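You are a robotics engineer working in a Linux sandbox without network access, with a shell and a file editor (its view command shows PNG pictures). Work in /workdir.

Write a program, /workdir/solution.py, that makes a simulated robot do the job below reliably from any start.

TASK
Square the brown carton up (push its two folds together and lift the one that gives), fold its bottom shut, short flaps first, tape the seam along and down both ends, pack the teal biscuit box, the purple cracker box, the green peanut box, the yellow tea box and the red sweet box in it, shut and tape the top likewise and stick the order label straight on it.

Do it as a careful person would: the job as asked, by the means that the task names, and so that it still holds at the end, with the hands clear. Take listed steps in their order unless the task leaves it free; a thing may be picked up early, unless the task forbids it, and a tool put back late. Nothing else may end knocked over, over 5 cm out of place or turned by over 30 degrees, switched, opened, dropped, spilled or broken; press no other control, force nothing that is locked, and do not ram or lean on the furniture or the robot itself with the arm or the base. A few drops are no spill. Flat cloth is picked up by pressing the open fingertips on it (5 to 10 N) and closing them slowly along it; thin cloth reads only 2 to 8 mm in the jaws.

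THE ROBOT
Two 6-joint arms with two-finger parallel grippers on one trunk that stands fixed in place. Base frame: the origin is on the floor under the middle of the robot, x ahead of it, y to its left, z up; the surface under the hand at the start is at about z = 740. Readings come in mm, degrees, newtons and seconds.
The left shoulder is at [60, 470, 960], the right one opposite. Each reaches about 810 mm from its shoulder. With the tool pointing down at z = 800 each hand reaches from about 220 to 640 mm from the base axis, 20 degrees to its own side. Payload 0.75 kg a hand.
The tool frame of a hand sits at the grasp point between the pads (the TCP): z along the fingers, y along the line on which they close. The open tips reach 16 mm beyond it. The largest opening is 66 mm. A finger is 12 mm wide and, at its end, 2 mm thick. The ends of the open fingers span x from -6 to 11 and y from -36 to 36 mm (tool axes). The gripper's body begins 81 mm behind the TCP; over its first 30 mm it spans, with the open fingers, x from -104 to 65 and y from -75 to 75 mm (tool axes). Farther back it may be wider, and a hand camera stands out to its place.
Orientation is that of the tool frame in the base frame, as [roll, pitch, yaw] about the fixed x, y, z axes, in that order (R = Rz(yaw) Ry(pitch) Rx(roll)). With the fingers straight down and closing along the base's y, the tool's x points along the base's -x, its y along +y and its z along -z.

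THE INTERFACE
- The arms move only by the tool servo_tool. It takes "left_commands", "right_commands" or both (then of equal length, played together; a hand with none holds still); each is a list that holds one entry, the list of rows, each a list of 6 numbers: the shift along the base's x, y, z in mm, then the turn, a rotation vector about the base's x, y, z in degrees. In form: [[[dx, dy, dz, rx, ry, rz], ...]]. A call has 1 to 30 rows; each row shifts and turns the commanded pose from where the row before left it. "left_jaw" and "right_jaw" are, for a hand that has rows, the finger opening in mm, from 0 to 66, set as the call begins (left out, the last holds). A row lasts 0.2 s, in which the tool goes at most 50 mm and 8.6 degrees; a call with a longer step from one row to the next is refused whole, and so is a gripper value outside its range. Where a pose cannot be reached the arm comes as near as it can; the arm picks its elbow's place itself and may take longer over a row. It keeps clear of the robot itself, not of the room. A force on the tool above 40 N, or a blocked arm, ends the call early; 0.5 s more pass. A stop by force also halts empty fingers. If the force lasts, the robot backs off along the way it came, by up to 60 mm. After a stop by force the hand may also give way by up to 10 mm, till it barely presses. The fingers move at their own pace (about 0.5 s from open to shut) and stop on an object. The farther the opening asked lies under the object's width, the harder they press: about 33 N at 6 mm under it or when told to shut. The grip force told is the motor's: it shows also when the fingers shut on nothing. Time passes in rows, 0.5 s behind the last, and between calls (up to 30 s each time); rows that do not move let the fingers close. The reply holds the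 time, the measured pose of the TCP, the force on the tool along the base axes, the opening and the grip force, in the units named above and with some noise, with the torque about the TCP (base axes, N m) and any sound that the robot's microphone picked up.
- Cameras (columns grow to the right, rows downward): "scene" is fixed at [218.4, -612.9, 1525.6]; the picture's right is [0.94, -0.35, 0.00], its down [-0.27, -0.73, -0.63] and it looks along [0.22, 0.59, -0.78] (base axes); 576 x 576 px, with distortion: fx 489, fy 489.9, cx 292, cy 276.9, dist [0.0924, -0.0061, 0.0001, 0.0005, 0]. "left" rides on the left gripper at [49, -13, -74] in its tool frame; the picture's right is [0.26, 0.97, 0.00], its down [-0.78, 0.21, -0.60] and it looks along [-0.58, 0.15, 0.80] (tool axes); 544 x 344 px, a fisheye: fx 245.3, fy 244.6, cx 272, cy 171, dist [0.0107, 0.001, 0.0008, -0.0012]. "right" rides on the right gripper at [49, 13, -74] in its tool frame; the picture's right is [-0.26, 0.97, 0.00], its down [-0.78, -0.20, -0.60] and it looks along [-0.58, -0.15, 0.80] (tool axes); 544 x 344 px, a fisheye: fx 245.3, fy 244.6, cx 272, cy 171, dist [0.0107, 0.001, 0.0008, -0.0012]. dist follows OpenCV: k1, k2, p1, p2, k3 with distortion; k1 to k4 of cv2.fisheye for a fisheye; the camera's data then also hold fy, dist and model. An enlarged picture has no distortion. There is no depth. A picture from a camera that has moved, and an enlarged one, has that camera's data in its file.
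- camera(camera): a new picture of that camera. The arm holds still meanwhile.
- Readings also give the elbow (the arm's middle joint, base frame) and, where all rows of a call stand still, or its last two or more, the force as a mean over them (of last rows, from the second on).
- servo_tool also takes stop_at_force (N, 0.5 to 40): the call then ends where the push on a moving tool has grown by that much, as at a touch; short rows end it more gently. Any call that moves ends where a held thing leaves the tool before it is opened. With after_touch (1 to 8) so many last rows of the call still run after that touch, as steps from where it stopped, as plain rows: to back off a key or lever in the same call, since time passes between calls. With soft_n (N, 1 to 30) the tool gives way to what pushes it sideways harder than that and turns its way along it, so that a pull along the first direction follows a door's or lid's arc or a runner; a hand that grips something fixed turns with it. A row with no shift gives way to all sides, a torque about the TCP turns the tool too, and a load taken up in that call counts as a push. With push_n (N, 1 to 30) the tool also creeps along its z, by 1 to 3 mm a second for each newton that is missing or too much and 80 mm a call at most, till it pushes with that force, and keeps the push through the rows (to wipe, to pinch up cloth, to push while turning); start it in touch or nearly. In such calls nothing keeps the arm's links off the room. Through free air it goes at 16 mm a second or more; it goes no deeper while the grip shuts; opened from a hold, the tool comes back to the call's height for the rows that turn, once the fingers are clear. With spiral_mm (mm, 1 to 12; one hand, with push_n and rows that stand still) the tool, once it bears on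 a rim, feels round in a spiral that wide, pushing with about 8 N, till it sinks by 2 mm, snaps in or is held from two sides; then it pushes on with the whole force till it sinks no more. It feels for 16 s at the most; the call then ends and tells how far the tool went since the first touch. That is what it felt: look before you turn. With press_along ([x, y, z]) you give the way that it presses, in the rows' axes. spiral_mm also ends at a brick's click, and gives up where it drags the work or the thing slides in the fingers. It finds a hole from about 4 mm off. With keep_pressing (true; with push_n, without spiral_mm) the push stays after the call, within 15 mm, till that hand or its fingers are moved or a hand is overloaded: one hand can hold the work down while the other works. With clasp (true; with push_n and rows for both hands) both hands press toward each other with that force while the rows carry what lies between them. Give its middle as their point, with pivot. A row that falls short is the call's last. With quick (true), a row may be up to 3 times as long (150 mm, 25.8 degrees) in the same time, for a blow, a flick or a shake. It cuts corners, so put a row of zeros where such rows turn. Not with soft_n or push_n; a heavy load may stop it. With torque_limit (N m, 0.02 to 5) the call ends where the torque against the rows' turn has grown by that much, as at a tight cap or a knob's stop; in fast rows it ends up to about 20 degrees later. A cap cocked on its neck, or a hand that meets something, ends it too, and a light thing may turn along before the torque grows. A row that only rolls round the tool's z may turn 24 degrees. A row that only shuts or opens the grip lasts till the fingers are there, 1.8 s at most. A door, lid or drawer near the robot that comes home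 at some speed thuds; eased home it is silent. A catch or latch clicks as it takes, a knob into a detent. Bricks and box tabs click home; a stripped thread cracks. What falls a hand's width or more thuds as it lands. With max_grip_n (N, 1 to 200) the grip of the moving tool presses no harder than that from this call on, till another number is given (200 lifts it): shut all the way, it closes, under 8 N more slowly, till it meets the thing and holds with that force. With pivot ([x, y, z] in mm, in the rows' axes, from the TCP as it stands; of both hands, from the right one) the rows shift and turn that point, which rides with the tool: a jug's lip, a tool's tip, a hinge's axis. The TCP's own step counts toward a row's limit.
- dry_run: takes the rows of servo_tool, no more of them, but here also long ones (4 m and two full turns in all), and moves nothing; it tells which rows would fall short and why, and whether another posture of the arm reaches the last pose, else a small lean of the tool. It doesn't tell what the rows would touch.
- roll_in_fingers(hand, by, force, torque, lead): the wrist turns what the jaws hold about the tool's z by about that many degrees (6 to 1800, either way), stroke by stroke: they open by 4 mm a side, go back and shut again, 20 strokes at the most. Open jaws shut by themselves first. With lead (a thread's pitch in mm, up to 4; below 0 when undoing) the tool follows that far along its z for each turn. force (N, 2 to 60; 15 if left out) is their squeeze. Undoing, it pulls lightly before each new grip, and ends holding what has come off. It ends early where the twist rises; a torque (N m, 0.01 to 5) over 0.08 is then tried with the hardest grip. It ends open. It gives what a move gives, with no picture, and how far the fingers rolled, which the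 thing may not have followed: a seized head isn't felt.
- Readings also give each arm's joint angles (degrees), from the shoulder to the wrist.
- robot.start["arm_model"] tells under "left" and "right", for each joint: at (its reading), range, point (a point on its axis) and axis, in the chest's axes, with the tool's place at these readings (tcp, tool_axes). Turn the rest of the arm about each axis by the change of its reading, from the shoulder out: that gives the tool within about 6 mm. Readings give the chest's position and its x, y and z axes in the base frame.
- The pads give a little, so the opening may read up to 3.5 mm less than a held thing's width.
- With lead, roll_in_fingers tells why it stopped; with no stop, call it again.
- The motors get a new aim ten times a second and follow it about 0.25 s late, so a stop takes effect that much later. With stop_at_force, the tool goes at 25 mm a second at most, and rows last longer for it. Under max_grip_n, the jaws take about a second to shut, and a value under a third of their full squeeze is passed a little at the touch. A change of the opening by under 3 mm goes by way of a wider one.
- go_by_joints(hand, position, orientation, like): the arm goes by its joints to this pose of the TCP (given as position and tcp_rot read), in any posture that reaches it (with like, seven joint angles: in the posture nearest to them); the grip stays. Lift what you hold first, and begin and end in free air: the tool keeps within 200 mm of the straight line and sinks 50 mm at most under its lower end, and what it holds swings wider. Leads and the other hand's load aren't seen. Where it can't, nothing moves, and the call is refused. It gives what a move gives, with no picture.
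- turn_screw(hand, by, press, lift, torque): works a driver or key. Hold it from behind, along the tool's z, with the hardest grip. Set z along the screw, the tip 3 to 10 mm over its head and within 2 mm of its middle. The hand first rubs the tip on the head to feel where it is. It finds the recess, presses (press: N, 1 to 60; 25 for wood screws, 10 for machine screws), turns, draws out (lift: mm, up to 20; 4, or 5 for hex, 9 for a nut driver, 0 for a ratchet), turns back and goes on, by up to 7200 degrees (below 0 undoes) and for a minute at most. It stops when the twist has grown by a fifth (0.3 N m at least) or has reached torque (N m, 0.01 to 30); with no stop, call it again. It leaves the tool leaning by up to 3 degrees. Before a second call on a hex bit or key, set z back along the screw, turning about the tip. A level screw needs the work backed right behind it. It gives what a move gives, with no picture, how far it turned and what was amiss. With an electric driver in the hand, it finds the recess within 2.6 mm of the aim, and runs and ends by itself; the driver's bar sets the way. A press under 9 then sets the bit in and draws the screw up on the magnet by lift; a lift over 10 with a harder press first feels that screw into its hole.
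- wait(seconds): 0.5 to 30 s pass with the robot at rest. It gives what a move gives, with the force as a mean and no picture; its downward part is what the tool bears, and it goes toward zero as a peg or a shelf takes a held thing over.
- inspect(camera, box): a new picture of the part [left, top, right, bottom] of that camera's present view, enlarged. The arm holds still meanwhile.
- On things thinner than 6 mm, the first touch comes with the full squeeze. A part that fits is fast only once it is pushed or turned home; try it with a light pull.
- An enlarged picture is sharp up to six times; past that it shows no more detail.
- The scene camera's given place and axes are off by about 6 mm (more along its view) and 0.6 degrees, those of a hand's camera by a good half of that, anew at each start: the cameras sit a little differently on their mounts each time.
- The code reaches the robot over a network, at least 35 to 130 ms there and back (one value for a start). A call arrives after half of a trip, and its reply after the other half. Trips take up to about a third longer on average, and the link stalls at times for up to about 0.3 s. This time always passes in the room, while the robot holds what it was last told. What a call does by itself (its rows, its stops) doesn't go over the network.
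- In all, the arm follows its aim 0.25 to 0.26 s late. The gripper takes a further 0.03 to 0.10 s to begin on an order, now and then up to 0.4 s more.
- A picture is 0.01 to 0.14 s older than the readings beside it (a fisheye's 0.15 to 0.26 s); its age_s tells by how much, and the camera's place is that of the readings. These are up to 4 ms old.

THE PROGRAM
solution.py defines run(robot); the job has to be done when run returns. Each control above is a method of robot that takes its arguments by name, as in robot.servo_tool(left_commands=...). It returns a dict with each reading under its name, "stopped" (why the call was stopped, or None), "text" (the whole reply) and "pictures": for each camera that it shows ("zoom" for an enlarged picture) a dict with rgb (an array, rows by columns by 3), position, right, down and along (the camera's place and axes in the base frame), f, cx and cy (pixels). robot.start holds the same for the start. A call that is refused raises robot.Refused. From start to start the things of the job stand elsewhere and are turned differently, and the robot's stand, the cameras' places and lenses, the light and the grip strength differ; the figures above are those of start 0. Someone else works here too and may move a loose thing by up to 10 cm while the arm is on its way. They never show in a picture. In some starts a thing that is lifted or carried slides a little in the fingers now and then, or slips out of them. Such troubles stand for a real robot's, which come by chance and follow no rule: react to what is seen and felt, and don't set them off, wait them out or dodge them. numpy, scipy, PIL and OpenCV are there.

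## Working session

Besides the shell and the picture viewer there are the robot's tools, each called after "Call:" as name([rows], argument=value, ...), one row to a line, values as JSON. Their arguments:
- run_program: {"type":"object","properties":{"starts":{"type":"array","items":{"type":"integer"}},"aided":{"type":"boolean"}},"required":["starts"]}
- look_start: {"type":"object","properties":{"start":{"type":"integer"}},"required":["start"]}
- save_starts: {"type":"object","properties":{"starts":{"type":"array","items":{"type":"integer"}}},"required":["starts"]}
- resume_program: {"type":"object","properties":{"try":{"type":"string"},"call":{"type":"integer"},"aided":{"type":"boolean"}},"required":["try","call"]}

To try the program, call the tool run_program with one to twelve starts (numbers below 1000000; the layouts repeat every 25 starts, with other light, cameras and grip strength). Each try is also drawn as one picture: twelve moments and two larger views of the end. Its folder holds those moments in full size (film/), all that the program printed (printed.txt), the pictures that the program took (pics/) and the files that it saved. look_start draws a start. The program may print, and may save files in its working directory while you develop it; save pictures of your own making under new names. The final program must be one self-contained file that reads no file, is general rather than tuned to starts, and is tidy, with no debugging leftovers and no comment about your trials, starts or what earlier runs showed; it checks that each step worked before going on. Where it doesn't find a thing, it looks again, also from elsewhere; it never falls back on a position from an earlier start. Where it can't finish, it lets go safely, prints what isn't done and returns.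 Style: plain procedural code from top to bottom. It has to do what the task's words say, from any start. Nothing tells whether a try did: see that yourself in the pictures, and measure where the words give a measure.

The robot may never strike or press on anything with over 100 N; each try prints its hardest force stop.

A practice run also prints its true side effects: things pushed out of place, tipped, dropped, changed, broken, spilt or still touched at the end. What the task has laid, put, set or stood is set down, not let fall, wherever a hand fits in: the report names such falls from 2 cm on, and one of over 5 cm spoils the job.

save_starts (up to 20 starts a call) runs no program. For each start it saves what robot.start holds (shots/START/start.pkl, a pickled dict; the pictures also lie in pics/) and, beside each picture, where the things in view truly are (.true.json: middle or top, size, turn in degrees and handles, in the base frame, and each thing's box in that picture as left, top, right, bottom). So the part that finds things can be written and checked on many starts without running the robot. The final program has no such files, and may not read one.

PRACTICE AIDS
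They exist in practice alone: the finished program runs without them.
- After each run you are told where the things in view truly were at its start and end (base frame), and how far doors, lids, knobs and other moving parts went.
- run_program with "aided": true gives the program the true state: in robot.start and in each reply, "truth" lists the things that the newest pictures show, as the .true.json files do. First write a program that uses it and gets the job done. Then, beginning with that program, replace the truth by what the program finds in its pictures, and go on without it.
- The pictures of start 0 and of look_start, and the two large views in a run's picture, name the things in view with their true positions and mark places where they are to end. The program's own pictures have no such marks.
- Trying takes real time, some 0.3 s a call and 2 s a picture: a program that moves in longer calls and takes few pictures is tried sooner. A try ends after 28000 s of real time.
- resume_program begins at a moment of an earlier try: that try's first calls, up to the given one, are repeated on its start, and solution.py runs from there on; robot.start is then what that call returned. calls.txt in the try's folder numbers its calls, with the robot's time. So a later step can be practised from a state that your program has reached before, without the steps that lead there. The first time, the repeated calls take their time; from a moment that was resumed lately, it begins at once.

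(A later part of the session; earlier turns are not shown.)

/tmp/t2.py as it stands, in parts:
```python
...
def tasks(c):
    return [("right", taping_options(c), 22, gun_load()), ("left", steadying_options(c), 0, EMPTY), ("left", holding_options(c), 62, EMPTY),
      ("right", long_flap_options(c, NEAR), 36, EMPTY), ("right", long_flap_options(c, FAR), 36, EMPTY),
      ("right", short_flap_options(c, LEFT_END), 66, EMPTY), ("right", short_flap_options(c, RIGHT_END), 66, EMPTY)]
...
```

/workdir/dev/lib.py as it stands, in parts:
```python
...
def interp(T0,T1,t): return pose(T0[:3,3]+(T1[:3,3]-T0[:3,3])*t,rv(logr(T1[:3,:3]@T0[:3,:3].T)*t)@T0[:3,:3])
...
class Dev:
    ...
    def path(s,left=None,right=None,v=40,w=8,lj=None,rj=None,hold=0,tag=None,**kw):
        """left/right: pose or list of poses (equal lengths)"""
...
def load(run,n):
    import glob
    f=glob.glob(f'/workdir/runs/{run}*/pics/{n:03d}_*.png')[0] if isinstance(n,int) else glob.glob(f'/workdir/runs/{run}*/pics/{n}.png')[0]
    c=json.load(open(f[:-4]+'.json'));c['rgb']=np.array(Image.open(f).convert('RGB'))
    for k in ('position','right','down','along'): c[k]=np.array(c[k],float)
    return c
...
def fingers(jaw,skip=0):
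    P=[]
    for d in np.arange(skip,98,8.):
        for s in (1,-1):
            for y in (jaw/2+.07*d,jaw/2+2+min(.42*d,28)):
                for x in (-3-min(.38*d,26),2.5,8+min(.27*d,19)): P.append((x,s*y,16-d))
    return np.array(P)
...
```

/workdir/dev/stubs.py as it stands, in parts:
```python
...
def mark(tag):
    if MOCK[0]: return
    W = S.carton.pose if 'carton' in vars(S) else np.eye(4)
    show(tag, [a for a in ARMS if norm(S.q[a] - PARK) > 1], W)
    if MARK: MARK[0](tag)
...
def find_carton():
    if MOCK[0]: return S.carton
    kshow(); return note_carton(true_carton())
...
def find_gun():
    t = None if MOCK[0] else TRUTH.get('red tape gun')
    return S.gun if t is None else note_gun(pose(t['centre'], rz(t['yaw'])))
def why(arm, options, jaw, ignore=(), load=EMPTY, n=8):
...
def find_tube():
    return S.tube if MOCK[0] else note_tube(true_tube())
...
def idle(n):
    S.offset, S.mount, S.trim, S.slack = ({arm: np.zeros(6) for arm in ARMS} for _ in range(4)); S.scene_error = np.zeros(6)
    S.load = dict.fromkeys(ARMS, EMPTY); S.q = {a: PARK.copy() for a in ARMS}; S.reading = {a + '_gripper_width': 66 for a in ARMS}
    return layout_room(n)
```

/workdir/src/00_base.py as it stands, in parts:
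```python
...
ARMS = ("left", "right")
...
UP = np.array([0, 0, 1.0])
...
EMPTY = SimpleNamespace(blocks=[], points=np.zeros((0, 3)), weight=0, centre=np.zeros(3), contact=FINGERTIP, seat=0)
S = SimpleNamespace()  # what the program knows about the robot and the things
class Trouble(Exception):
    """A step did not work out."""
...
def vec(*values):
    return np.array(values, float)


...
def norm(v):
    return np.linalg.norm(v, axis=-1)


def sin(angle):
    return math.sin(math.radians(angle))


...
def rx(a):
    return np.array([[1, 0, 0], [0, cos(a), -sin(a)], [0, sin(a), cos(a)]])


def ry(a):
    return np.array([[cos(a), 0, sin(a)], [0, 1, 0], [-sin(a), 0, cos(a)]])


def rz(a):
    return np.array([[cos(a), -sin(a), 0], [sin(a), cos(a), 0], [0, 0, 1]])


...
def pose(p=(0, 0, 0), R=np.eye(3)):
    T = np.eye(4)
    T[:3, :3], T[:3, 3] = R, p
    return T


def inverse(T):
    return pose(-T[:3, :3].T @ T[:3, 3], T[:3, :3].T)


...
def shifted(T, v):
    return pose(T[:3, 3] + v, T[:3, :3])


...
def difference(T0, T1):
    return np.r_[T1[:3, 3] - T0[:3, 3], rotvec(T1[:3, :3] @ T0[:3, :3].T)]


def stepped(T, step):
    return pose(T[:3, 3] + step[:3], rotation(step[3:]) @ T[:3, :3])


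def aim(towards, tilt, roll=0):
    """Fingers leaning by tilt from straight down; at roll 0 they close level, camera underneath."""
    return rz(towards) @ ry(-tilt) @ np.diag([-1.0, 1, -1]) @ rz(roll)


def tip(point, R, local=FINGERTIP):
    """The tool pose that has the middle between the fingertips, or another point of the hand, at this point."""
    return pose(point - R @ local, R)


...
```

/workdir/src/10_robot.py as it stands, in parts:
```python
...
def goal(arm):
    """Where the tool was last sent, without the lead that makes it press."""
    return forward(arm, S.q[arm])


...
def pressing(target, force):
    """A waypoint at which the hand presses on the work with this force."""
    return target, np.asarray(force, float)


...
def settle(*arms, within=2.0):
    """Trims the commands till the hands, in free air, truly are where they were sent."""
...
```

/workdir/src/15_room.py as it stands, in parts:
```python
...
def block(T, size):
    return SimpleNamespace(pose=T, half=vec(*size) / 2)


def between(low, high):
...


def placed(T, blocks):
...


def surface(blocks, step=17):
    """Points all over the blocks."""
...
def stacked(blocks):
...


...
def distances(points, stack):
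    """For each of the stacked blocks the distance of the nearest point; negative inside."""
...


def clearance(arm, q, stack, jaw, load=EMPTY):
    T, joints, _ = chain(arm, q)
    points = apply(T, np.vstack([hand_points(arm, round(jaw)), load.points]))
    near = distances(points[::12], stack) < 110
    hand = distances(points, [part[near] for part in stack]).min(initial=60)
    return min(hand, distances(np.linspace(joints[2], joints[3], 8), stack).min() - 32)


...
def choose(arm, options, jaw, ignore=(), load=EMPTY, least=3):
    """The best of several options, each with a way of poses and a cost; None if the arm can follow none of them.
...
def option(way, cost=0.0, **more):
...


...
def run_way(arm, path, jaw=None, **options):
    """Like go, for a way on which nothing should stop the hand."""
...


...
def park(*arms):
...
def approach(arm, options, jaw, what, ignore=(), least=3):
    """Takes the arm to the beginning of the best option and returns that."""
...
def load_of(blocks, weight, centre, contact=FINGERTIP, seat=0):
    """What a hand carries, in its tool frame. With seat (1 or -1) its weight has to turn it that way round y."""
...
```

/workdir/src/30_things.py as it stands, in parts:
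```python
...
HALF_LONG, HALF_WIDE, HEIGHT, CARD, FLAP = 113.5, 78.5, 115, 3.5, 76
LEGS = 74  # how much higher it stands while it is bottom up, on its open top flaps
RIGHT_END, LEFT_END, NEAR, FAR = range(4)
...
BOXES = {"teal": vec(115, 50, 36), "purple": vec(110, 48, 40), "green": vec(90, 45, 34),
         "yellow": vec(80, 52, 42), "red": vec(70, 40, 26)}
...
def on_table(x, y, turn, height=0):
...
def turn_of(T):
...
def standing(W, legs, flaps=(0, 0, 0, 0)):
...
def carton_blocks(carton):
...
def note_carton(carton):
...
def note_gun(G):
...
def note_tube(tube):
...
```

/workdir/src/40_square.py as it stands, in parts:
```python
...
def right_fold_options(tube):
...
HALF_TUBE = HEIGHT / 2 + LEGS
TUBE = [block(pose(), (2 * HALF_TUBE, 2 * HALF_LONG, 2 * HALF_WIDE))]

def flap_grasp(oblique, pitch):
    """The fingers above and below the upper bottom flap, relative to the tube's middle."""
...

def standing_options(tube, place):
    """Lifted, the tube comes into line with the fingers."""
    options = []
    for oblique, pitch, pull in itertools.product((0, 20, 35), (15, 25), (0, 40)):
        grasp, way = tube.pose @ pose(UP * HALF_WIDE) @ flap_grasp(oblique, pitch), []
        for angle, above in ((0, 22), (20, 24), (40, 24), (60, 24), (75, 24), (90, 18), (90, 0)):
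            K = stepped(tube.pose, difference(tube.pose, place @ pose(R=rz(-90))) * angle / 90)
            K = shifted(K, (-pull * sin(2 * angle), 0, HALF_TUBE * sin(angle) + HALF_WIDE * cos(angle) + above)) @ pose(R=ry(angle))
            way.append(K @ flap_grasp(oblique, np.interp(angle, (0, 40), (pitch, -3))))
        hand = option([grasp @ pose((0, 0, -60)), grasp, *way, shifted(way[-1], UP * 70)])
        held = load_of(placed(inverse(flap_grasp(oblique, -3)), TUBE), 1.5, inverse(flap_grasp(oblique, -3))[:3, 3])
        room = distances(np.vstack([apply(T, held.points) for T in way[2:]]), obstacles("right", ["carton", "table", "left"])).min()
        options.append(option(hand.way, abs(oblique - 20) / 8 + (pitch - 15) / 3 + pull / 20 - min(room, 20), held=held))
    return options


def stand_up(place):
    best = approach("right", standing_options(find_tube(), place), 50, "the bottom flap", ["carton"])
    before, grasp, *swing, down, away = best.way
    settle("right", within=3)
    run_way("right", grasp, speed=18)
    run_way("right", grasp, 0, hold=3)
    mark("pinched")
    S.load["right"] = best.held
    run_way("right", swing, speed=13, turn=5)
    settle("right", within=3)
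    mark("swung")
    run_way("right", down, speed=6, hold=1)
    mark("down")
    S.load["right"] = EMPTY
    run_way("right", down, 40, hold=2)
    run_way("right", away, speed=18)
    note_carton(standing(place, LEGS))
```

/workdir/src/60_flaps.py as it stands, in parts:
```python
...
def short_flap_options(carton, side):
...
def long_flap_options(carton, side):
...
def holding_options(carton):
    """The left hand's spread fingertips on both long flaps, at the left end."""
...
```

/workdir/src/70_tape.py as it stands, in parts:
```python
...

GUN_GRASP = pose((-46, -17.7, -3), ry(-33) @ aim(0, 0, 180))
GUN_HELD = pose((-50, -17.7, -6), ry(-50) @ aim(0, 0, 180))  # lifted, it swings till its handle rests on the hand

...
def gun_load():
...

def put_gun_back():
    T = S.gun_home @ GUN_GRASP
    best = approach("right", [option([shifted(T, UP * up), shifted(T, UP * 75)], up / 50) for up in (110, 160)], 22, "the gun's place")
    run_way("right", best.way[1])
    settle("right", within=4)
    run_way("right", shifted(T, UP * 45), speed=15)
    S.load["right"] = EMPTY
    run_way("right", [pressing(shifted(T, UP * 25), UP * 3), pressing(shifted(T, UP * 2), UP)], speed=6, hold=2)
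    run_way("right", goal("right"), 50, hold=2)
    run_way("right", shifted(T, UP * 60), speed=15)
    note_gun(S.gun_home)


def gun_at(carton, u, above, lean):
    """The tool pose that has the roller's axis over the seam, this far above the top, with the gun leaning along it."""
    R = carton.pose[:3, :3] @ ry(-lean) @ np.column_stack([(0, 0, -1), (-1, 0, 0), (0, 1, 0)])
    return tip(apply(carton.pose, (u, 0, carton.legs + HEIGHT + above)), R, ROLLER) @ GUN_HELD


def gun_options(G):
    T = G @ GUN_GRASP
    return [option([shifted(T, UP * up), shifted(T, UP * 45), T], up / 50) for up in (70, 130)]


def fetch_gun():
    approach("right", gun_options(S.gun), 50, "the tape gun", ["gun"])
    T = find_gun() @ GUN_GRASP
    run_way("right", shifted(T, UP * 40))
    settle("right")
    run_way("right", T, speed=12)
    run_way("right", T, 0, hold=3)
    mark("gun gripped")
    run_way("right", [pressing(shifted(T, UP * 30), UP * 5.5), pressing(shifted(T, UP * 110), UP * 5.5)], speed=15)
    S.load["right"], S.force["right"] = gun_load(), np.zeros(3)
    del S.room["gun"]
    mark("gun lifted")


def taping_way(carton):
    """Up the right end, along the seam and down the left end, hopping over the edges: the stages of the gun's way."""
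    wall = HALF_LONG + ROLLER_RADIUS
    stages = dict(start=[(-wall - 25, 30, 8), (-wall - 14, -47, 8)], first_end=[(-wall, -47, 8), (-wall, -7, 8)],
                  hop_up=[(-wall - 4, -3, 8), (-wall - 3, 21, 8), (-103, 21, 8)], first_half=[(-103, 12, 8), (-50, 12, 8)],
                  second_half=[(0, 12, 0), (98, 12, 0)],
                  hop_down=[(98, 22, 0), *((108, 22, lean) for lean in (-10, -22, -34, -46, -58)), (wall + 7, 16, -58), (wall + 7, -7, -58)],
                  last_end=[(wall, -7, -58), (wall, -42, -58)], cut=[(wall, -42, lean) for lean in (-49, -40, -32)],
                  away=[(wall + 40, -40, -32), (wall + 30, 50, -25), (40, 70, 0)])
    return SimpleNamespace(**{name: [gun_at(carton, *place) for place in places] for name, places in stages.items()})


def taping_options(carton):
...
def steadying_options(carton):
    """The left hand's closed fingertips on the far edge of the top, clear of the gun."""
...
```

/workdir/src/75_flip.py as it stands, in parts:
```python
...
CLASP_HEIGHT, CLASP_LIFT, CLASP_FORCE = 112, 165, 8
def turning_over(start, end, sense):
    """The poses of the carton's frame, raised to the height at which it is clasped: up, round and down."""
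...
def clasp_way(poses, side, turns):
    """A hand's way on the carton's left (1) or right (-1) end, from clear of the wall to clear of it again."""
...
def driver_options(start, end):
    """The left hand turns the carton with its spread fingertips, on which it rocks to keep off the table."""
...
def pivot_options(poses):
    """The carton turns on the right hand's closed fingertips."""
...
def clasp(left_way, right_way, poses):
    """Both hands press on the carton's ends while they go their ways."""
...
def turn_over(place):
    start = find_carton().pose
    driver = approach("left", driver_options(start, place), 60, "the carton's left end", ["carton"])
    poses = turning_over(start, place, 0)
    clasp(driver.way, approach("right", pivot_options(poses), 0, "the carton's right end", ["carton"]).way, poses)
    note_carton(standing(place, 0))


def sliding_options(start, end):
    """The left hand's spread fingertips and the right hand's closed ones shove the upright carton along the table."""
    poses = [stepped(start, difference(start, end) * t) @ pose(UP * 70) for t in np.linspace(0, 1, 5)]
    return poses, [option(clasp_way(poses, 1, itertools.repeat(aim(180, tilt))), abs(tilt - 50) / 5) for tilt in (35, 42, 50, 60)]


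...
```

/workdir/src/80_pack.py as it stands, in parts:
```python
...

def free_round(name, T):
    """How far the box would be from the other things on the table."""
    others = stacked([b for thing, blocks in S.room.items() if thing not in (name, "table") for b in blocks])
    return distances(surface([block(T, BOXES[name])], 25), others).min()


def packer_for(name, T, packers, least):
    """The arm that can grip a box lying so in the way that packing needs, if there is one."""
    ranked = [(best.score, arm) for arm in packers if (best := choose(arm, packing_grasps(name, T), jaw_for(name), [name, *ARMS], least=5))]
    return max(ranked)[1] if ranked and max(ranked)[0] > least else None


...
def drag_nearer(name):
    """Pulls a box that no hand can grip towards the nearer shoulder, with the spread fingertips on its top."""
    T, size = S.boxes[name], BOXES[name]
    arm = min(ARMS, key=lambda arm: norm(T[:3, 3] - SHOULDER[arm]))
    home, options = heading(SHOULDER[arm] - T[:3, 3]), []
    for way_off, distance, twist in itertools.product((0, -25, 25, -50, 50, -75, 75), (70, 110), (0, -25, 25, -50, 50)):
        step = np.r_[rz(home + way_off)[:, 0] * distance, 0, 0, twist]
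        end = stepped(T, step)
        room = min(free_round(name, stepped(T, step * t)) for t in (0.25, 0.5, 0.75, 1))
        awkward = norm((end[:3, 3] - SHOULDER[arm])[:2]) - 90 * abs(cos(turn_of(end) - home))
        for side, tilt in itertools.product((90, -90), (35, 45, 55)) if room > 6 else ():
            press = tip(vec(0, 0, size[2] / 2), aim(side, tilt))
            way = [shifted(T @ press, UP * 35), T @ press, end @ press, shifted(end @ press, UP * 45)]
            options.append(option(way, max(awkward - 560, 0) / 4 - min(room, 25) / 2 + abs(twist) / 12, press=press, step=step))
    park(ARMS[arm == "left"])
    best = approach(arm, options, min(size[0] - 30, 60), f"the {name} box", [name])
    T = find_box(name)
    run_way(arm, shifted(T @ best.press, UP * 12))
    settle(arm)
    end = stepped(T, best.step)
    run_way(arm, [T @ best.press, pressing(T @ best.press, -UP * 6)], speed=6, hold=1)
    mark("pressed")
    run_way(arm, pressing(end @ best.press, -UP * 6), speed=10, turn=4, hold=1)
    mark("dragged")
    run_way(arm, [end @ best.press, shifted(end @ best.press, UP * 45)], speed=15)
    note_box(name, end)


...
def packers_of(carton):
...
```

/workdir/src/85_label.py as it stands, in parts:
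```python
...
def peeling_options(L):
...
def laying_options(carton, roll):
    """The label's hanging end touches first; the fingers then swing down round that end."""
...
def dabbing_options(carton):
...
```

```bash
cd /workdir && python3 - <<'E'
s=open('src/70_tape.py').read()
s=s.replace("start=[(-wall - 25, 30, 8), (-wall - 14, -47, 8)]","start=[(-wall - 30, -25, 8), (-wall - 14, -47, 8)]")
s=s.replace("(-wall - 3, 21, 8), (-103, 21, 8)], first_half=[(-103, 12, 8), (-50, 12, 8)]","(-wall - 3, 21, 3), (-103, 21, 0)], first_half=[(-103, 12, 0), (-50, 12, 0)]")
open('src/70_tape.py','w').write(s)
s=open('src/80_pack.py').read()
a=s.index('def free_round'); b=s.index('def packer_for')
s=s[:a]+s[b:]
s=s.replace("free_round(name, T)","free_round(name, [block(T, BOXES[name])])").replace("min(free_round(name, stepped(T, step * t)) for t in (0.25, 0.5, 0.75, 1))","free_round(name, [block(stepped(T, step * t), size) for t in (0.25, 0.5, 0.75, 1)])")
open('src/80_pack.py','w').write(s)
s=open('src/15_room.py').read()
s=s.replace('''def clearance(''','''def free_round(name, blocks):
    """How far a thing would be from the others if it took up these blocks."""
    others = [b for thing, parts in S.room.items() if thing not in (name, "table") for b in parts]
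    return distances(surface(blocks, 25), stacked(others)).min()


def clearance(''')
open('src/15_room.py','w').write(s)
s=open('src/40_square.py').read()
a=s.index('        hand = option([grasp'); b=s.index('def stand_up')
s=s[:a]+'''        to_tool = inverse(flap_grasp(oblique, -3))
        room = free_round("carton", [block(T @ to_tool, TUBE) for T in way[2:]])
        if room > 3:
            options.append(option([grasp @ pose((0, 0, -60)), grasp, *way, shifted(way[-1], UP * 70)],
                                  abs(oblique - 20) / 8 + (pitch - 15) / 3 + pull / 20 + max(0, 20 - room), to_tool=to_tool))
    return options


'''+s[b:]
s=s.replace("TUBE = [block(pose(), (2 * HALF_TUBE, 2 * HALF_LONG, 2 * HALF_WIDE))]","TUBE = 2 * vec(HALF_TUBE, HALF_LONG, HALF_WIDE)").replace('S.load["right"] = best.held','S.load["right"] = load_of([block(best.to_tool, TUBE)], 1.5, best.to_tool[:3, 3])')
open('src/40_square.py','w').write(s)
E
cat > src/88_places.py <<'E'


# ---------------------------------------------------------------- where the carton should stand

CLOSING_TURNS, SQUARE_TURNS = (130, 136, 142, 148), (80, 90, 100)


def task(arm, options, jaw, ignore=("carton",), load=EMPTY):
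    best = choose(arm, options, jaw, [*ignore, *ARMS], load, least=0)
    return best.score if best else -math.inf


def rating(carton, tasks):
    """The score of the hardest of the tasks if the carton stood so."""
    noted, S.room["carton"], worst = S.room["carton"], carton_blocks(carton), math.inf
    for score in tasks(carton):
        worst = min(worst, score)
        if worst == -math.inf:
            break
    S.room["carton"] = noted
    return worst


def taping_tasks(carton):
    yield task("right", taping_options(carton), 22, ("carton", "gun"), gun_load())
    yield task("left", steadying_options(carton), 0)
    yield task("left", holding_options(carton), 62)
    yield task("right", gun_options(S.gun_home), 50, ("gun", "table"))


def closing_tasks(carton):
    """Folding the flaps turns the carton a little and draws it towards the robot."""
    yield from taping_tasks(carton)
    for side in (NEAR, FAR):
        yield task("right", long_flap_options(carton, side), 36)
    for side in (LEFT_END, RIGHT_END):
        yield task("right", short_flap_options(carton, side), 66)
    for turn in (-4, 4):
        yield max(min(taping_tasks(standing(carton.pose @ pose((0, 15, 0), rz(turn)), carton.legs))), 5)


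def packing_tasks(carton):
    """Better the more boxes can be packed from where they lie, and if the carton can be closed on the spot."""
    packers = packers_of(carton)
    direct = packers and [name for name in BOXES if name in S.room and packer_for(name, S.boxes[name], packers, 10)]
    yield 10 * len(direct) + 10 * len(packers) + 0.6 * max(0, rating(carton, closing_tasks)) if packers else -math.inf


def labelling_tasks(carton):
    yield task("left", dabbing_options(carton), 44)
    yield max(min(task("right", laying_options(carton, peeling.roll), 0), task("right", [peeling], 24, ("feeder",)))
              for peeling in peeling_options(S.label))


def best_place(start, turns, shape, tasks, can_bring):
    """The best place for the tasks among those that the carton, with these legs and flaps, can be brought to."""
    rated = []
    for x, y, turn in itertools.product((375, 395, 415, 435), range(-270, 131, 20), turns):
        carton = standing(on_table(x, y, turn), *shape)
        room = free_round("carton", carton_blocks(carton))
        if room > 15 and y < S.leftmost - 60:
            bonus = min(room, 45) / 4 - norm((carton.pose - start)[:3, 3]) / 70 - abs(x - 410) / 12
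            rated.append((rating(carton, tasks) + bonus, carton.pose))
    for score, place in sorted(rated, key=lambda entry: -entry[0])[:40]:
        if score > -math.inf and can_bring(place):
            return place
    raise Trouble("there is no good place for the carton")


def can_clasp(poses, drivers, low, high):
    """Whether both hands can take the carton, which reaches from low to high in these poses, along them."""
    swept = [b for C in poses for b in placed(C, [between((-HALF_LONG, -HALF_WIDE, low), (HALF_LONG, HALF_WIDE, high))])]
    return (free_round("carton", swept[len(swept) // 5:]) > 5 and task("left", drivers, 60) > 0
            and task("right", pivot_options(poses), 0) > -8)


def standing_place(tube):
    return best_place(tube.pose, CLOSING_TURNS, (LEGS,), closing_tasks, lambda place: task("right", standing_options(tube, place), 50) > 0)


def packing_place(carton):
    def can_bring(place):
        poses = turning_over(carton.pose, place, 1)
        return can_clasp(poses, driver_options(carton.pose, place), -CLASP_HEIGHT, LEGS + HEIGHT - CLASP_HEIGHT)

    return best_place(carton.pose, CLOSING_TURNS + SQUARE_TURNS, (0,), packing_tasks, can_bring)


def make_room_for(tasks, turns):
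    """Shoves the carton to a better place, unless the tasks can be done where it stands."""
    carton = find_carton()
    if rating(carton, tasks) < 4:
        park(*ARMS)
        slide_carton(best_place(carton.pose, turns, (carton.legs, carton.flaps), tasks,
                                lambda place: can_clasp(*sliding_options(carton, place), -60, 0)))
        park(*ARMS)
E
python3 - <<'E'
s=open('/workdir/src/75_flip.py').read()
a=s.index('def sliding_options')
s=s[:a]+'''def sliding_options(carton, place):
    """The left hand's spread fingertips and the right hand's closed ones shove the carton along the table."""
    poses = [stepped(carton.pose, difference(carton.pose, place) * t) @ pose(UP * (70 + carton.legs / 2)) for t in np.linspace(0, 1, 6)]
    return poses, [option(clasp_way(poses, 1, itertools.repeat(aim(180, tilt))), abs(tilt - 50) / 5) for tilt in (35, 42, 50, 60)]


def slide_carton(place):
    poses, options = sliding_options(S.carton, place)
    driver = approach("left", options, 60, "the carton's left end", ["carton"], least=0)
    pivot = approach("right", pivot_options(poses), 0, "the carton's right end", ["carton"], least=0)
    clasp(driver.way, pivot.way, poses)
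    note_carton(standing(place, S.carton.legs, S.carton.flaps))
'''
s=s.replace('''driver_options(start, place), 60, "the carton's left end", ["carton"])''','''driver_options(start, place), 60, "the carton's left end", ["carton"], least=0)''').replace('''pivot_options(poses), 0, "the carton's right end", ["carton"]).way''','''pivot_options(poses), 0, "the carton's right end", ["carton"], least=0).way''')
open('/workdir/src/75_flip.py','w').write(s)
E
cat > /tmp/t4.py <<'E'
import sys; sys.path.insert(0,'/workdir/dev')
from sol import *
from multiprocessing import Pool
def P(W): return f'({W[0,3]:.0f},{W[1,3]:.0f},{turn_of(W):.0f})'
def f(n):
    d=idle(n); t=time.time(); tube=S.tube; o=f'{n} '
    try:
        b=choose('right',right_fold_options(tube),0,['carton','table','left'],least=-3)
        tube=note_tube(SimpleNamespace(pose=tube.pose@pose((0,10-b.give,0)),angle=90)); o+='tube'+P(tube.pose)
        W=standing_place(tube); c=note_carton(standing(W,LEGS)); o+=f' stand{P(W)} {rating(c,closing_tasks):.0f} [{time.time()-t:.0f}s]'
        c=note_carton(standing(W@pose((0,20,0)),LEGS,[90]*4))
        W=packing_place(c); c=note_carton(standing(W,0)); pk=packers_of(c); o+=f' pack{P(W)} {[a[0] for a in pk]} {"".join(k[0] for k in BOXES if packer_for(k,S.boxes[k],pk,10))} [{time.time()-t:.0f}s]'
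        for k in BOXES: del S.room[k]
        r=rating(c,closing_tasks); o+=f' close {r:.0f}'
        if r<4:
            W=best_place(c.pose,CLOSING_TURNS,(0,),closing_tasks,lambda p:can_clasp(*sliding_options(c,p),-60,0)); c=note_carton(standing(W,0)); o+=f'{P(W)} {rating(c,closing_tasks):.0f}'
        c=note_carton(standing(W,0,[90]*4)); r=rating(c,labelling_tasks); o+=f' label {r:.0f}'
        if r<4:
            W=best_place(c.pose,SQUARE_TURNS+(110,120),(0,[90]*4),labelling_tasks,lambda p:can_clasp(*sliding_options(c,p),-60,0)); c=note_carton(standing(W,0,[90]*4)); o+=f'{P(W)} {rating(c,labelling_tasks):.0f}'
    except Trouble as e: o+=' !!'+str(e)
    print(o,f'[{time.time()-t:.0f}s]',flush=True)
if __name__=='__main__':
    with Pool(2) as Q: Q.map(f,[int(a) for a in sys.argv[1:]] or range(25),1)
E
OMP_NUM_THREADS=1 timeout 570 python3 /tmp/t4.py
```

```text
0 tube(396,-69,-6) !!there is no good place for the carton [5s]
2 tube(434,-90,0) !!there is no good place for the carton [10s]
1 tube(420,-202,-5) stand(415,-230,136) 23 [10s] !!there is no good place for the carton [39s]
4 tube(434,-40,0) !!there is no good place for the carton [5s]
5 tube(388,-72,-10) !!there is no good place for the carton [4s]
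3 tube(454,-232,-23) stand(395,-230,136) 19 [8s] !!there is no good place for the carton [34s]
7 tube(414,-52,4) !!there is no good place for the carton [4s]
8 tube(353,-27,10) !!there is no good place for the carton [4s]
9 tube(409,-40,7) stand(375,-150,136) 24 [12s] !!there is no good place for the carton [44s]
6 tube(428,-109,-20) stand(415,-190,130) 16 [22s] !!there is no good place for the carton [54s]
10 tube(420,-100,-6) !!there is no good place for the carton [9s]
12 tube(362,-57,-1) !!there is no good place for the carton [3s]
11 tube(344,-148,17) stand(375,-170,130) 13 [10s] !!there is no good place for the carton [31s]
13 tube(418,-149,1) stand(415,-190,130) 21 [15s] !!there is no good place for the carton [43s]
15 tube(405,-184,-18) !!there is no good place for the carton [4s]
14 tube(396,-81,-16) stand(375,-150,148) 26 [13s] !!there is no good place for the carton [37s]
17 tube(436,-136,3) !!there is no good place for the carton [4s]
18 tube(394,-95,5) !!there is no good place for the carton [4s]
16 tube(373,-47,2) stand(375,-150,136) 22 [14s] !!there is no good place for the carton [43s]
20 tube(419,-34,17) !!there is no good place for the carton [4s]
21 tube(434,-90,0) !!there is no good place for the carton [11s]
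22 tube(385,-24,4) !!there is no good place for the carton [8s]
23 tube(434,-90,0) !!there is no good place for the carton [4s]
24 tube(359,-10,20) !!there is no good place for the carton [3s]
19 tube(476,-127,-3) stand(415,-190,142) 27 [20s] !!there is no good place for the carton [60s]
```

```bash
cd /workdir && cat > /tmp/t5.py <<'E'
import sys; sys.path.insert(0,'/workdir/dev')
from sol import *
d=idle(2); tube=note_tube(SimpleNamespace(pose=S.tube.pose@pose((0,-140,0)),angle=90))
for p in ((395,-90,142),(375,-70,148),(395,-70,148),(395,-110,142)):
    W=on_table(*p); c=standing(W,LEGS); S.room['carton']=carton_blocks(c)
    print(p,round(free_round('carton',carton_blocks(c))),[round(x) if x>-99 else None for x in closing_tasks(c)])
    o=standing_options(tube,W); print(len(o),task('right',o,50)); 
why('right',o,50,['carton','left'],n=4)
why('right',gun_options(S.gun_home),50,['gun','left'],n=2)
d=idle(1); c=note_carton(standing(on_table(415,-230,136)@pose((0,20,0)),LEGS,[90]*4)); W=on_table(415,-230,136)
print(list(packing_tasks(standing(W,0))))
poses=turning_over(c.pose,W,1); sw=[b for C in poses for b in placed(C,[between((-HALF_LONG,-HALF_WIDE,-112),(HALF_LONG,HALF_WIDE,77))])]
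print([round(free_round('carton',[b])) for b in sw]); why('left',driver_options(c.pose,W),60,['carton','right'],n=3); why('right',pivot_options(poses),0,['carton','left'],n=3)
E
timeout 100 python3 /tmp/t5.py
```

```text
(395, -90, 142) 50 [29, 28, 29, 26, 26, 26, 29, 29, 26, 26]
12 -inf
(375, -70, 148) 65 [29, 28, 28, 26, 26, 26, 29, 29, 26, 26]
12 -inf
(395, -70, 148) 65 [29, 28, 28, 26, 26, 26, 29, 29, 26, 26]
12 -inf
(395, -110, 142) 36 [29, 28, 29, 26, 26, 26, 29, 29, 26, 26]
12 -inf
    0: no path; reachable yyyyyyynyn
    1: no path; reachable yyyyyyynyn
    2: no path; reachable yyyyyyynyn
    3: no path; reachable yyyyyyynyn
    1: ease 23 q [  30   -1  133 -115   17 -114]..[ 30  23 137 -41  26 -37] table 11
    0: ease 23 q [  30    9  136 -115   17  -84]..[ 30  23 137 -69  18 -37] table 11
[np.float64(44.070871828506135)]
[58, 56, 58, 59, 62, 64, 64, 63, 63, 63, 65, 68, 68, 67, 63, 51]
    7: ease 18 q [  74   43   63   41  -50 -119]..[ 76  52  83 135 -25 151] bench 6
    8: ease 18 q [  72   42   63   41  -50 -119]..[ 76  52  83 136 -26 151] bench 7
    25: ease 18 q [  74   43   63 -139   25  -73]..[ 76  52  83 -45  50 148] bench 6
    0: no path; reachable yyyyyyynnnnnnnnnnn
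    1: no path; reachable yyyyyyynnnnnnnnnnn
    2: no path; reachable yyyyyyynnnnnnnnnnn
```

```bash
cd /workdir && python3 - <<'E'
s=open('src/40_square.py').read()
a=s.index('def standing_options')
s=s[:a]+'''def standing_options(tube, place):
    """Lifted, the tube comes into line with the fingers. It may land leaning, to rock upright between the loosened fingers."""
    def held_at(angle, share, above, pull):
        K = stepped(tube.pose, difference(tube.pose, place @ pose(R=rz(-90))) * share) @ pose((-HALF_WIDE * share, 0, above))
        K = K @ pose(R=ry(angle)) @ pose((-HALF_TUBE * share, 0, HALF_WIDE))
        return shifted(K, (-pull * sin(180 * share), 0, HALF_TUBE * (1 - share) * sin(angle)))

    options = []
    for oblique, pitch, pull, lean in itertools.product((0, 20, 35), (15, 25), (0, 40), (0, 9, 18)):
        grasp, inline = tube.pose @ pose(UP * HALF_WIDE) @ flap_grasp(oblique, pitch), flap_grasp(oblique, -3)
        swing = [held_at((90 - lean) * t, t, above, pull) @ flap_grasp(oblique, np.interp(t, (0, 0.45), (pitch, -3)))
                 for t, above in ((0, 22), (0.22, 24), (0.45, 24), (0.67, 24), (0.84, 24), (1, 18), (1, 0))]
        upright = pose((held_at(90, 1, 0, 0) @ inline)[:3, 3], swing[-1][:3, :3])
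        room = free_round("carton", [block(T @ inverse(inline), TUBE) for T in swing[2:]])
        if room > 3:
            cost = abs(oblique - 20) / 8 + (pitch - 15) / 3 + pull / 20 + lean / 4 + max(0, 20 - room)
            options.append(option([grasp @ pose((0, 0, -60)), grasp, *swing, upright, upright @ pose((0, 0, -62))], cost, to_tool=inverse(inline)))
    return options


def stand_up(place):
    best = approach("right", standing_options(find_tube(), place), 50, "the bottom flap", ["carton"])
    before, grasp, *swing, down, upright, away = best.way
    settle("right", within=3)
    run_way("right", grasp, speed=18)
    run_way("right", grasp, 0, hold=3)
    mark("pinched")
    S.load["right"] = load_of([block(best.to_tool, TUBE)], 1.5, best.to_tool[:3, 3])
    run_way("right", swing, speed=13, turn=5)
    settle("right", within=3)
    mark("swung")
    run_way("right", down, speed=6, hold=1)
    mark("down")
    S.load["right"] = EMPTY
    run_way("right", [down, down, upright], 26, speed=7)
    run_way("right", upright, 54, hold=1)
    mark("upright")
    run_way("right", away, speed=15)
    note_carton(standing(place, LEGS))
'''
open('src/40_square.py','w').write(s)
s=open('src/88_places.py').read()
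a=s.index('def can_clasp'); b=s.index('def standing_place')
s=s[:a]+'''def can_clasp(poses, drivers, low=60, wide=HALF_WIDE):
    """Whether the hands can take the carton through these poses, in which it reaches this low and this wide."""
    swept = [b for C in poses[1:] for b in placed(C, [between((-HALF_LONG, -wide, -low), (HALF_LONG, wide, 0))])]
    return free_round("carton", swept) > 5 and task("left", drivers, 60) > 0 and task("right", pivot_options(poses), 0) > -8


'''+s[b:]
s=s.replace('''    def can_bring(place):
        poses = turning_over(carton.pose, place, 1)
        return can_clasp(poses, driver_options(carton.pose, place), -CLASP_HEIGHT, LEGS + HEIGHT - CLASP_HEIGHT)

    return best_place(carton.pose, CLOSING_TURNS + SQUARE_TURNS, (0,), packing_tasks, can_bring)
''','''    return best_place(carton.pose, CLOSING_TURNS + SQUARE_TURNS, (0,), packing_tasks,
                      lambda place: can_clasp(turning_over(carton.pose, place, 0)[:-2], driver_options(carton.pose, place), 125, 105))
''').replace("can_clasp(*sliding_options(carton, place), -60, 0)","can_clasp(*sliding_options(carton, place))")
open('src/88_places.py','w').write(s)
E
sed -i 's/,-60,0))/))/g' /tmp/t4.py; OMP_NUM_THREADS=1 timeout 570 python3 /tmp/t4.py
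```

```text
0 tube(396,-69,-6) !!there is no good place for the carton [5s]
1 tube(420,-202,-5) stand(415,-230,136) 23 [10s] pack(415,-230,136) ['r'] tg [25s] close 23 label -inf(415,-90,120) 28 [30s]
2 tube(434,-90,0) stand(395,-70,148) 26 [8s] pack(375,-10,80) ['l', 'r'] tpgr [21s] close -inf(415,-70,142) 25 label -inf(415,30,110) 28 [38s]
3 tube(454,-232,-23) stand(395,-230,136) 19 [9s] pack(395,-230,142) ['r'] t [19s] close 19 label -inf(415,-90,120) 28 [24s]
5 tube(388,-72,-10) !!there is no good place for the carton [3s]
4 tube(434,-40,0) stand(395,-50,148) 26 [4s] !!there is no good place for the carton [16s]
7 tube(414,-52,4) !!there is no good place for the carton [4s]
8 tube(353,-27,10) !!there is no good place for the carton [4s]
6 tube(428,-109,-20) stand(415,-130,142) 16 [21s] pack(415,-150,130) ['r']  [46s] close 16 label 15 [46s]
9 tube(409,-40,7) stand(395,-50,148) 24 [11s] pack(375,-10,80) ['l', 'r'] tpyr [30s] close -inf(395,-30,148) 24 label -inf(415,50,100) 28 [52s]
10 tube(420,-100,-6) stand(395,-90,148) 26 [8s] !!there is no good place for the carton [22s]
12 tube(362,-57,-1) !!there is no good place for the carton [4s]
11 tube(344,-148,17) stand(375,-170,130) 13 [11s] pack(415,-170,80) ['r'] pr [23s] close -inf(415,-130,136) 13 label -inf(415,-90,120) 28 [49s]
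13 tube(418,-149,1) stand(415,-190,130) 21 [17s] pack(415,-190,136) ['r'] t [36s] close 20 label -inf(415,-90,110) 28 [43s]
15 tube(405,-184,-18) !!there is no good place for the carton [4s]
14 tube(396,-81,-16) stand(415,-90,142) 26 [14s] pack(375,-10,90) ['l', 'r'] py [31s] close -inf(395,-30,148) 26 label -inf(415,10,90) 28 [52s]
17 tube(436,-136,3) !!there is no good place for the carton [4s]
16 tube(373,-47,2) stand(395,-50,148) 26 [11s] pack(375,-10,90) ['l', 'r'] py [28s] close -inf(395,-30,148) 26 label -inf(415,70,90) 28 [50s]
18 tube(394,-95,5) !!there is no good place for the carton [5s]
20 tube(419,-34,17) !!there is no good place for the carton [4s]
21 tube(434,-90,0) stand(395,-70,148) 26 [8s] pack(375,-10,80) ['l', 'r'] tpy [22s] close -inf(415,-70,142) 25 label -inf(415,30,110) 28 [40s]
19 tube(476,-127,-3) stand(415,-130,148) 27 [21s] pack(415,-150,130) ['r']  [50s] close 25 label -inf(415,90,90) 24 [58s]
23 tube(434,-90,0) !!there is no good place for the carton [4s]
24 tube(359,-10,20) !!there is no good place for the carton [3s]
22 tube(385,-24,4) stand(395,-50,148) 26 [6s] pack(375,-10,80) ['l', 'r'] tpgy [16s] close -inf(375,-70,142) 25 label -inf(415,70,80) 28 [29s]
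```

```bash
cd /workdir && cat > /tmp/t5.py <<'E'
import sys; sys.path.insert(0,'/workdir/dev')
from sol import *
for n in (0,5,23,15,17):
    d=idle(n); b=choose('right',right_fold_options(S.tube),0,['carton','table','left'],least=-3)
    tube=note_tube(SimpleNamespace(pose=S.tube.pose@pose((0,10-b.give,0)),angle=90))
    print(n,'gun',S.gun[:2,3].round(),turn_of(S.gun).__round__(), task("right", gun_options(S.gun_home), 50, ("gun", "table",'carton')))
    why('right',gun_options(S.gun_home),50,['gun','left'],n=2)
E
timeout 100 python3 /tmp/t5.py
```

```text
0 gun [ 523. -430.] 5 -inf
    0: no path; reachable yyy
    1: no path; reachable yyy
5 gun [ 575. -346.] 3 -inf
    1: ease 3 q [  15   14  112  -80    7 -155]..[ 15  32 115 -17  23 -90] table 11 neighbours 10
    0: ease 3 q [  15   21  114  -80    7 -142]..[ 15  32 115 -28  14 -90] table 11 neighbours 10
23 gun [ 467. -473.] 3 -inf
    0: no path; reachable yyy
    1: no path; reachable yyy
15 gun [ 510. -535.] -8 -inf
    0: no path; reachable yyy
    1: no path; reachable yyy
17 gun [ 565. -472.] 2 -inf
    0: no path; reachable yyy
    1: no path; reachable yyy
```

```bash
cd /workdir && python3 - <<'E'
s=open('src/70_tape.py').read()
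s=s.replace('''GUN_GRASP = pose((-46, -17.7, -3), ry(-33) @ aim(0, 0, 180))
''','''HANDLE = vec(-37.3, -17.7, -16.4)
''')
a=s.index('def put_gun_back'); b=s.index('def gun_at')
s=s[:a]+'''def gun_options(G, heights=(60, 45, 0)):
    """The fingers astride the front of the handle; a little askew where the wrist needs that."""
    options = []
    for pitch, lean, turn in itertools.product((33, 22), (0, -6, 6, -11, 11), (0, -5, 5)):
        grasp = tip(HANDLE, rz(turn) @ rx(lean) @ ry(-pitch) @ aim(0, 0, 180), vec(0, 0, 16))
        options.append(option([shifted(G @ grasp, UP * up) for up in heights], (33 - pitch) / 5 + abs(lean) / 2 + abs(turn) / 2, grasp=grasp))
    return options


def put_gun_back():
    above = approach("right", gun_options(S.gun_home, (115, 75, 60)), 22, "the gun's place", least=-3)
    T = S.gun_home @ above.grasp
    run_way("right", above.way[1])
    settle("right", within=4)
    run_way("right", shifted(T, UP * 45), speed=15)
    S.load["right"] = EMPTY
    run_way("right", [pressing(shifted(T, UP * 25), UP * 3), pressing(shifted(T, UP * 2), UP)], speed=6, hold=2)
    run_way("right", goal("right"), 50, hold=2)
    run_way("right", shifted(T, UP * 60), speed=15)
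    note_gun(S.gun_home)


'''+s[b:]
a=s.index('def gun_options(G):'); b=s.index('    run_way("right", shifted(T, UP * 40))')
s=s[:a]+'''def fetch_gun():
    grasp = approach("right", gun_options(S.gun, (110, 45, 0)), 50, "the tape gun", ["gun"]).grasp
    T = find_gun() @ grasp
'''+s[b:]
s=s.replace("def gun_options(G, heights=(60, 45, 0)):","def gun_options(G, heights=(110, 45, 0)):").replace("gun_options(S.gun, (110, 45, 0))","gun_options(S.gun)").replace("(115, 75, 60)","(115, 75)")
open('src/70_tape.py','w').write(s)
E
cat > /tmp/t5.py <<'E'
import sys; sys.path.insert(0,'/workdir/dev')
from sol import *
for n in range(25):
    d=idle(n); t=time.time(); b=choose('right',gun_options(S.gun),50,['gun','carton','left']); t=time.time()-t
    del S.room['gun']; p=choose('right',gun_options(S.gun,(115,75)),22,['carton','left'],gun_load(),-3)
    print(n,S.gun[:2,3].round(),round(turn_of(S.gun)), b and f'{b.cost:.1f} {b.score:.0f} {b.first.round()} {b.last.round()}', p and f'{p.cost:.1f} {p.score:.0f}', f'{t:.2f}')
E
timeout 100 python3 /tmp/t5.py
```

```text
0 [ 523. -430.] 5 4.7 12 [  1.  10. 118.   7.  31. 166.] [  1.  26. 121.  17.  12. 155.] 5.5 22 0.06
1 [ 436. -551.] 6 0.0 23 [-27.  -2. 139.  51.  23. 102.] [-27.  21. 142. 121.  21.  28.] 0.0 28 0.04
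2 [ 456. -318.] -2 0.0 23 [  30.    2.  134.  -48.   23. -106.] [  30.   23.  136. -115.   18.  -37.] 0.0 28 0.04
3 [ 551. -589.] -5 2.2 21 [-19.  17. 107.   9.  35. 160.] [-19.  31. 111.  17.  18. 151.] 0.0 27 0.03
4 [ 473. -266.] 2 0.0 23 [  35.    7.  126.  -45.   25. -109.] [ 35.  26. 128. -99.  17. -52.] 0.0 28 0.04
5 [ 575. -346.] 3 4.7 19 [  15.   20.  102.  -10.   37. -156.] [  15.   33.  106.  -18.   21. -148.] 0.0 28 0.04
6 [ 511. -487.] 5 2.2 20 [ -8.   8. 120.  10.  31. 160.] [ -8.  25. 123.  25.  11. 143.] 2.5 25 0.04
7 [ 518. -386.] -1 2.2 21 [  11.   10.  118.   -8.   31. -162.] [  11.   26.  121.  -21.   12. -148.] 3.0 25 0.03
8 [ 500. -375.] 16 4.7 10 [  7.   8. 120.  10.  31. 158.] [  7.  24. 124.  27.  11. 140.] 3.0 24 0.04
9 [ 548. -349.] -2 2.2 22 [  16.   15.  109.  -12.   35. -154.] [  16.   30.  112.  -22.   18. -142.] 0.0 28 0.04
10 [ 486. -308.] -4 0.0 23 [  30.    7.  127.  -46.   25. -107.] [ 30.  26. 129. -99.  18. -51.] 0.0 28 0.04
11 [ 424. -522.] 14 2.2 17 [-21.  -2. 134.  24.  32. 126.] [-21.  18. 138.  66.  14.  82.] 0.0 28 0.05
12 [ 430. -450.] 0 5.5 14 [   8.   -8.  146.  -49.   16. -124.] [   8.   19.  148. -146.   22.  -24.] 5.5 22 0.05
13 [ 500. -540.] 0 2.5 20 [-19.   5. 129.  41.  20. 120.] [-19.  25. 131. 117.  14.  42.] 0.0 26 0.04
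14 [ 496. -390.] -8 0.0 23 [  17.    4.  131.  -43.   20. -117.] [  17.   24.  133. -120.   15.  -38.] 2.5 24 0.03
15 [ 510. -535.] -8 5.5 15 [-17.   6. 128.  42.  19. 131.] [-17.  25. 131. 119.  14.  51.] 5.5 22 0.07
16 [ 522. -369.] -15 0.0 23 [  22.   10.  122.  -45.   28. -105.] [ 22.  27. 125. -88.  19. -59.] 2.5 15 0.04
17 [ 565. -472.] 2 4.7 13 [ -4.  16. 108.   7.  34. 163.] [ -4.  30. 111.  14.  17. 156.] 2.5 26 0.03
18 [ 517. -475.] 0 4.7 17 [ -5.   9. 119.   8.  30. 163.] [ -5.  25. 123.  21.  11. 150.] 3.0 23 0.05
19 [ 590. -399.] -13 0.0 23 [  13.   18.  110.  -33.   26. -127.] [ 13.  33. 112. -72.  14. -87.] 2.5 22 0.03
20 [ 480. -380.] 10 7.7 13 [  15.    5.  125.  -18.   30. -157.] [  15.   22.  129.  -50.   12. -124.] 5.5 22 0.06
21 [ 456. -318.] -2 0.0 23 [  30.    2.  134.  -48.   23. -106.] [  30.   23.  136. -115.   18.  -37.] 0.0 28 0.04
22 [ 470. -310.] 0 0.0 23 [  29.    4.  131.  -46.   22. -111.] [  29.   24.  133. -113.   17.  -41.] 0.0 28 0.04
23 [ 467. -473.] 3 3.0 17 [-11.  -1. 138.  47.  17. 126.] [-11.  21. 140. 136.  18.  34.] 3.0 24 0.05
24 [ 471. -361.] 17 8.0 10 [  19.    1.  135.  -51.   17. -131.] [  19.   23.  137. -133.   18.  -45.] 3.0 24 0.04
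```

```bash
cd /workdir && df -h /workdir | tail -1; du -sh runs; (OMP_NUM_THREADS=1 timeout 900 python3 /tmp/t4.py > /tmp/t4.out 2>&1 &) ; python3 - <<'E'
import sys; sys.path.insert(0,'/workdir/dev')
from sol import *
D=pickle.load(open('dev/layouts.pkl','rb'))
for n in range(25):
    p=pickle.load(open(f'shots/{n}/start.pkl','rb'))['pictures']['scene']; c=vec(*p['position']); a=vec(*p['along']); q=c+a*(740-c[2])/a[2]
    print(n,c.round(),round(p['f']),q[:2].round(),'label',D[n]['L'][:2,3],'F',D[n]['F'][1,3].round(),'maxbox',max(T[1,3] for T in D[n]['boxes'].values()))
E
```

```text
/dev/vda        252G  2.9G   79G   4% /
1.4G	runs
0 [ 218. -613. 1526.] 489 [440. -22.] label [ 644. -261.] F -79.0 maxbox 162.0
1 [ 246. -825. 1382.] 495 [ 459. -105.] label [ 638. -373.] F -212.0 maxbox 86.0
2 [  70.  458. 1585.] 613 [504.  12.] label [ 649. -145.] F 50.0 maxbox 326.0
3 [   43. -1153.  1591.] 785 [498. -77.] label [ 630. -308.] F -241.0 maxbox 61.0
4 [  61.  544. 1543.] 593 [518.  36.] label [649. -95.] F 100.0 maxbox 369.0
5 [ 258. -602. 1482.] 571 [491. 118.] label [ 629. -179.] F -32.0 maxbox 254.0
6 [ 139. -565. 1533.] 519 [500.  39.] label [ 630. -317.] F -118.0 maxbox 170.0
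7 [ 239. -607. 1448.] 583 [494.  97.] label [ 622. -222.] F -12.0 maxbox 275.0
8 [ 247. -652. 1422.] 625 [551. 121.] label [ 637. -191.] F 13.0 maxbox 245.0
9 [ 342. -579. 1405.] 485 [442. 211.] label [ 639. -126.] F 49.0 maxbox 319.0
10 [ 291. -570. 1420.] 524 [467. 177.] label [ 633. -108.] F 39.0 maxbox 325.0
11 [-410.  732. 1982.] 785 [ 492. -238.] label [ 585. -325.] F -158.0 maxbox 104.0
12 [  31.  362. 1555.] 527 [ 478. -140.] label [ 616. -258.] F -67.0 maxbox 207.0
13 [ 192.  780. 1630.] 762 [ 466. -211.] label [ 626. -325.] F -159.0 maxbox 111.0
14 [ 190. -504. 1558.] 524 [435.  84.] label [ 619. -205.] F -43.0 maxbox 253.0
15 [ 140. -817. 1349.] 578 [444.  -7.] label [ 565. -354.] F -193.0 maxbox 122.0
16 [  19.  967. 1502.] 721 [458. -90.] label [ 640. -134.] F -7.0 maxbox 263.0
17 [ 248. -801. 1381.] 556 [458.  40.] label [ 627. -228.] F -146.0 maxbox 168.0
18 [ 255. -579. 1568.] 505 [447.  10.] label [ 634. -298.] F -105.0 maxbox 165.0
19 [ 238. -620. 1552.] 520 [477.   5.] label [ 683. -130.] F -87.0 maxbox 203.0
20 [ 254.  703. 1334.] 477 [448. -31.] label [ 633. -195.] F 4.0 maxbox 254.0
21 [  34. 1001. 1510.] 785 [574.   9.] label [ 649. -145.] F 50.0 maxbox 305.0
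22 [ 366.  798. 1306.] 489 [433. -83.] label [ 618. -134.] F 66.0 maxbox 304.0
23 [ 243.  532. 1432.] 664 [536. -97.] label [ 649. -295.] F -100.0 maxbox 155.0
24 [ 199. -683. 1392.] 729 [518.  38.] label [ 634. -106.] F -19.0 maxbox 263.0
```

```bash
cd /workdir && cat exp/top1.py exp/top2.py exp/pack1.py exp/flip1.py | cut -c1-220; cat /tmp/t4.out
```

```text
def run(robot):
    resume(robot, '055', 187); stub_room(2); note_gun(on_table(483, -311, 2, 29)); note_neighbours(S.gun); note_carton(standing(on_table(414, -53, 142), 0))
    S.gun_home = S.gun
    if not MOCK[0]:
        look('scene'); kshow()
    def cb(tag):
        kshow()
    MARK.append(cb)
    for side in (RIGHT_END, LEFT_END):
        fold_short_flap(side)
    zoom(apply(S.carton.pose, (0, 0, 100)), 420)
    for side in (NEAR, FAR):
        fold_long_flap(side)
    hold_flaps()
    zoom(apply(S.carton.pose, (0, 0, 100)), 420)
def run(robot):
    resume(robot, '061', 224)
    if not MOCK[0]:
        look('scene'); kshow()
    else: note_carton(standing(on_table(386, -67, 141), 0, [90] * 4))
    def cb(tag):
        if tag == 'gun lifted' and not MOCK[0]:
            look('scene'); hold_gun(gshow())
    MARK.append(cb)
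    fetch_gun(); tape_seam(); put_gun_back(); park(*ARMS)
    zoom(apply(S.carton.pose, (0, 0, 100)), 420)
    zoom(S.label[:3, 3], 260)
def run(robot):
    resume(robot, '056', 210); note_neighbours(S.gun); S.leftmost = 326
    def cb(tag):
        if tag in ('down', 'pushed', 'released'): bshow()
    MARK.append(cb)
    for plan in PACKING[1:]:
        print(plan, packers_of(S.carton))
        if not MOCK[0]: look('scene')
        pack_box(*plan); find_carton(); bshow(); S.room.pop(plan[0], None)
    park(*ARMS); zoom(apply(S.carton.pose, (0, 0, 100)), 420)
    slide_carton(on_table(410, -55, 145)); park(*ARMS); find_carton(); bshow(); zoom(apply(S.carton.pose, (0, 0, 100)), 420)
def run(robot):
    resume(robot, '053', 158); S.load = dict.fromkeys(ARMS, EMPTY); stub_room(2); hold_gun(S.grasp)
    c = note_carton(true_carton()); S.gun_home = pose((473, -312, 769), rz(2))
    travel('left', PARK)
    b = approach('right', [option([gun_at(c, -160, -110, 0)])], 22, 'x')
    run_way('right', gun_at(c, -55, -110, 0), speed=8); run_way('right', gun_at(c, -90, -100, 0))
    if MOCK[0]: c.pose = c.pose @ pose((70, 0, 0))
    note_carton(find_carton()); gshow()
    put_gun_back(); print(TRUTH['red tape gun'])
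    travel('right', PARK); zoom(apply(S.carton.pose, (0, 0, 100)), 420)
    MARK.append(lambda tag: (kshow(), tag in ('half', 'down') and zoom(apply(S.carton.pose, (0, 0, 120)), 500)))
    turn_over(on_table(425, -50, 143))
    travel('left', PARK); travel('right', PARK); find_carton(); zoom(apply(S.carton.pose, (0, 0, 100)), 420)
```

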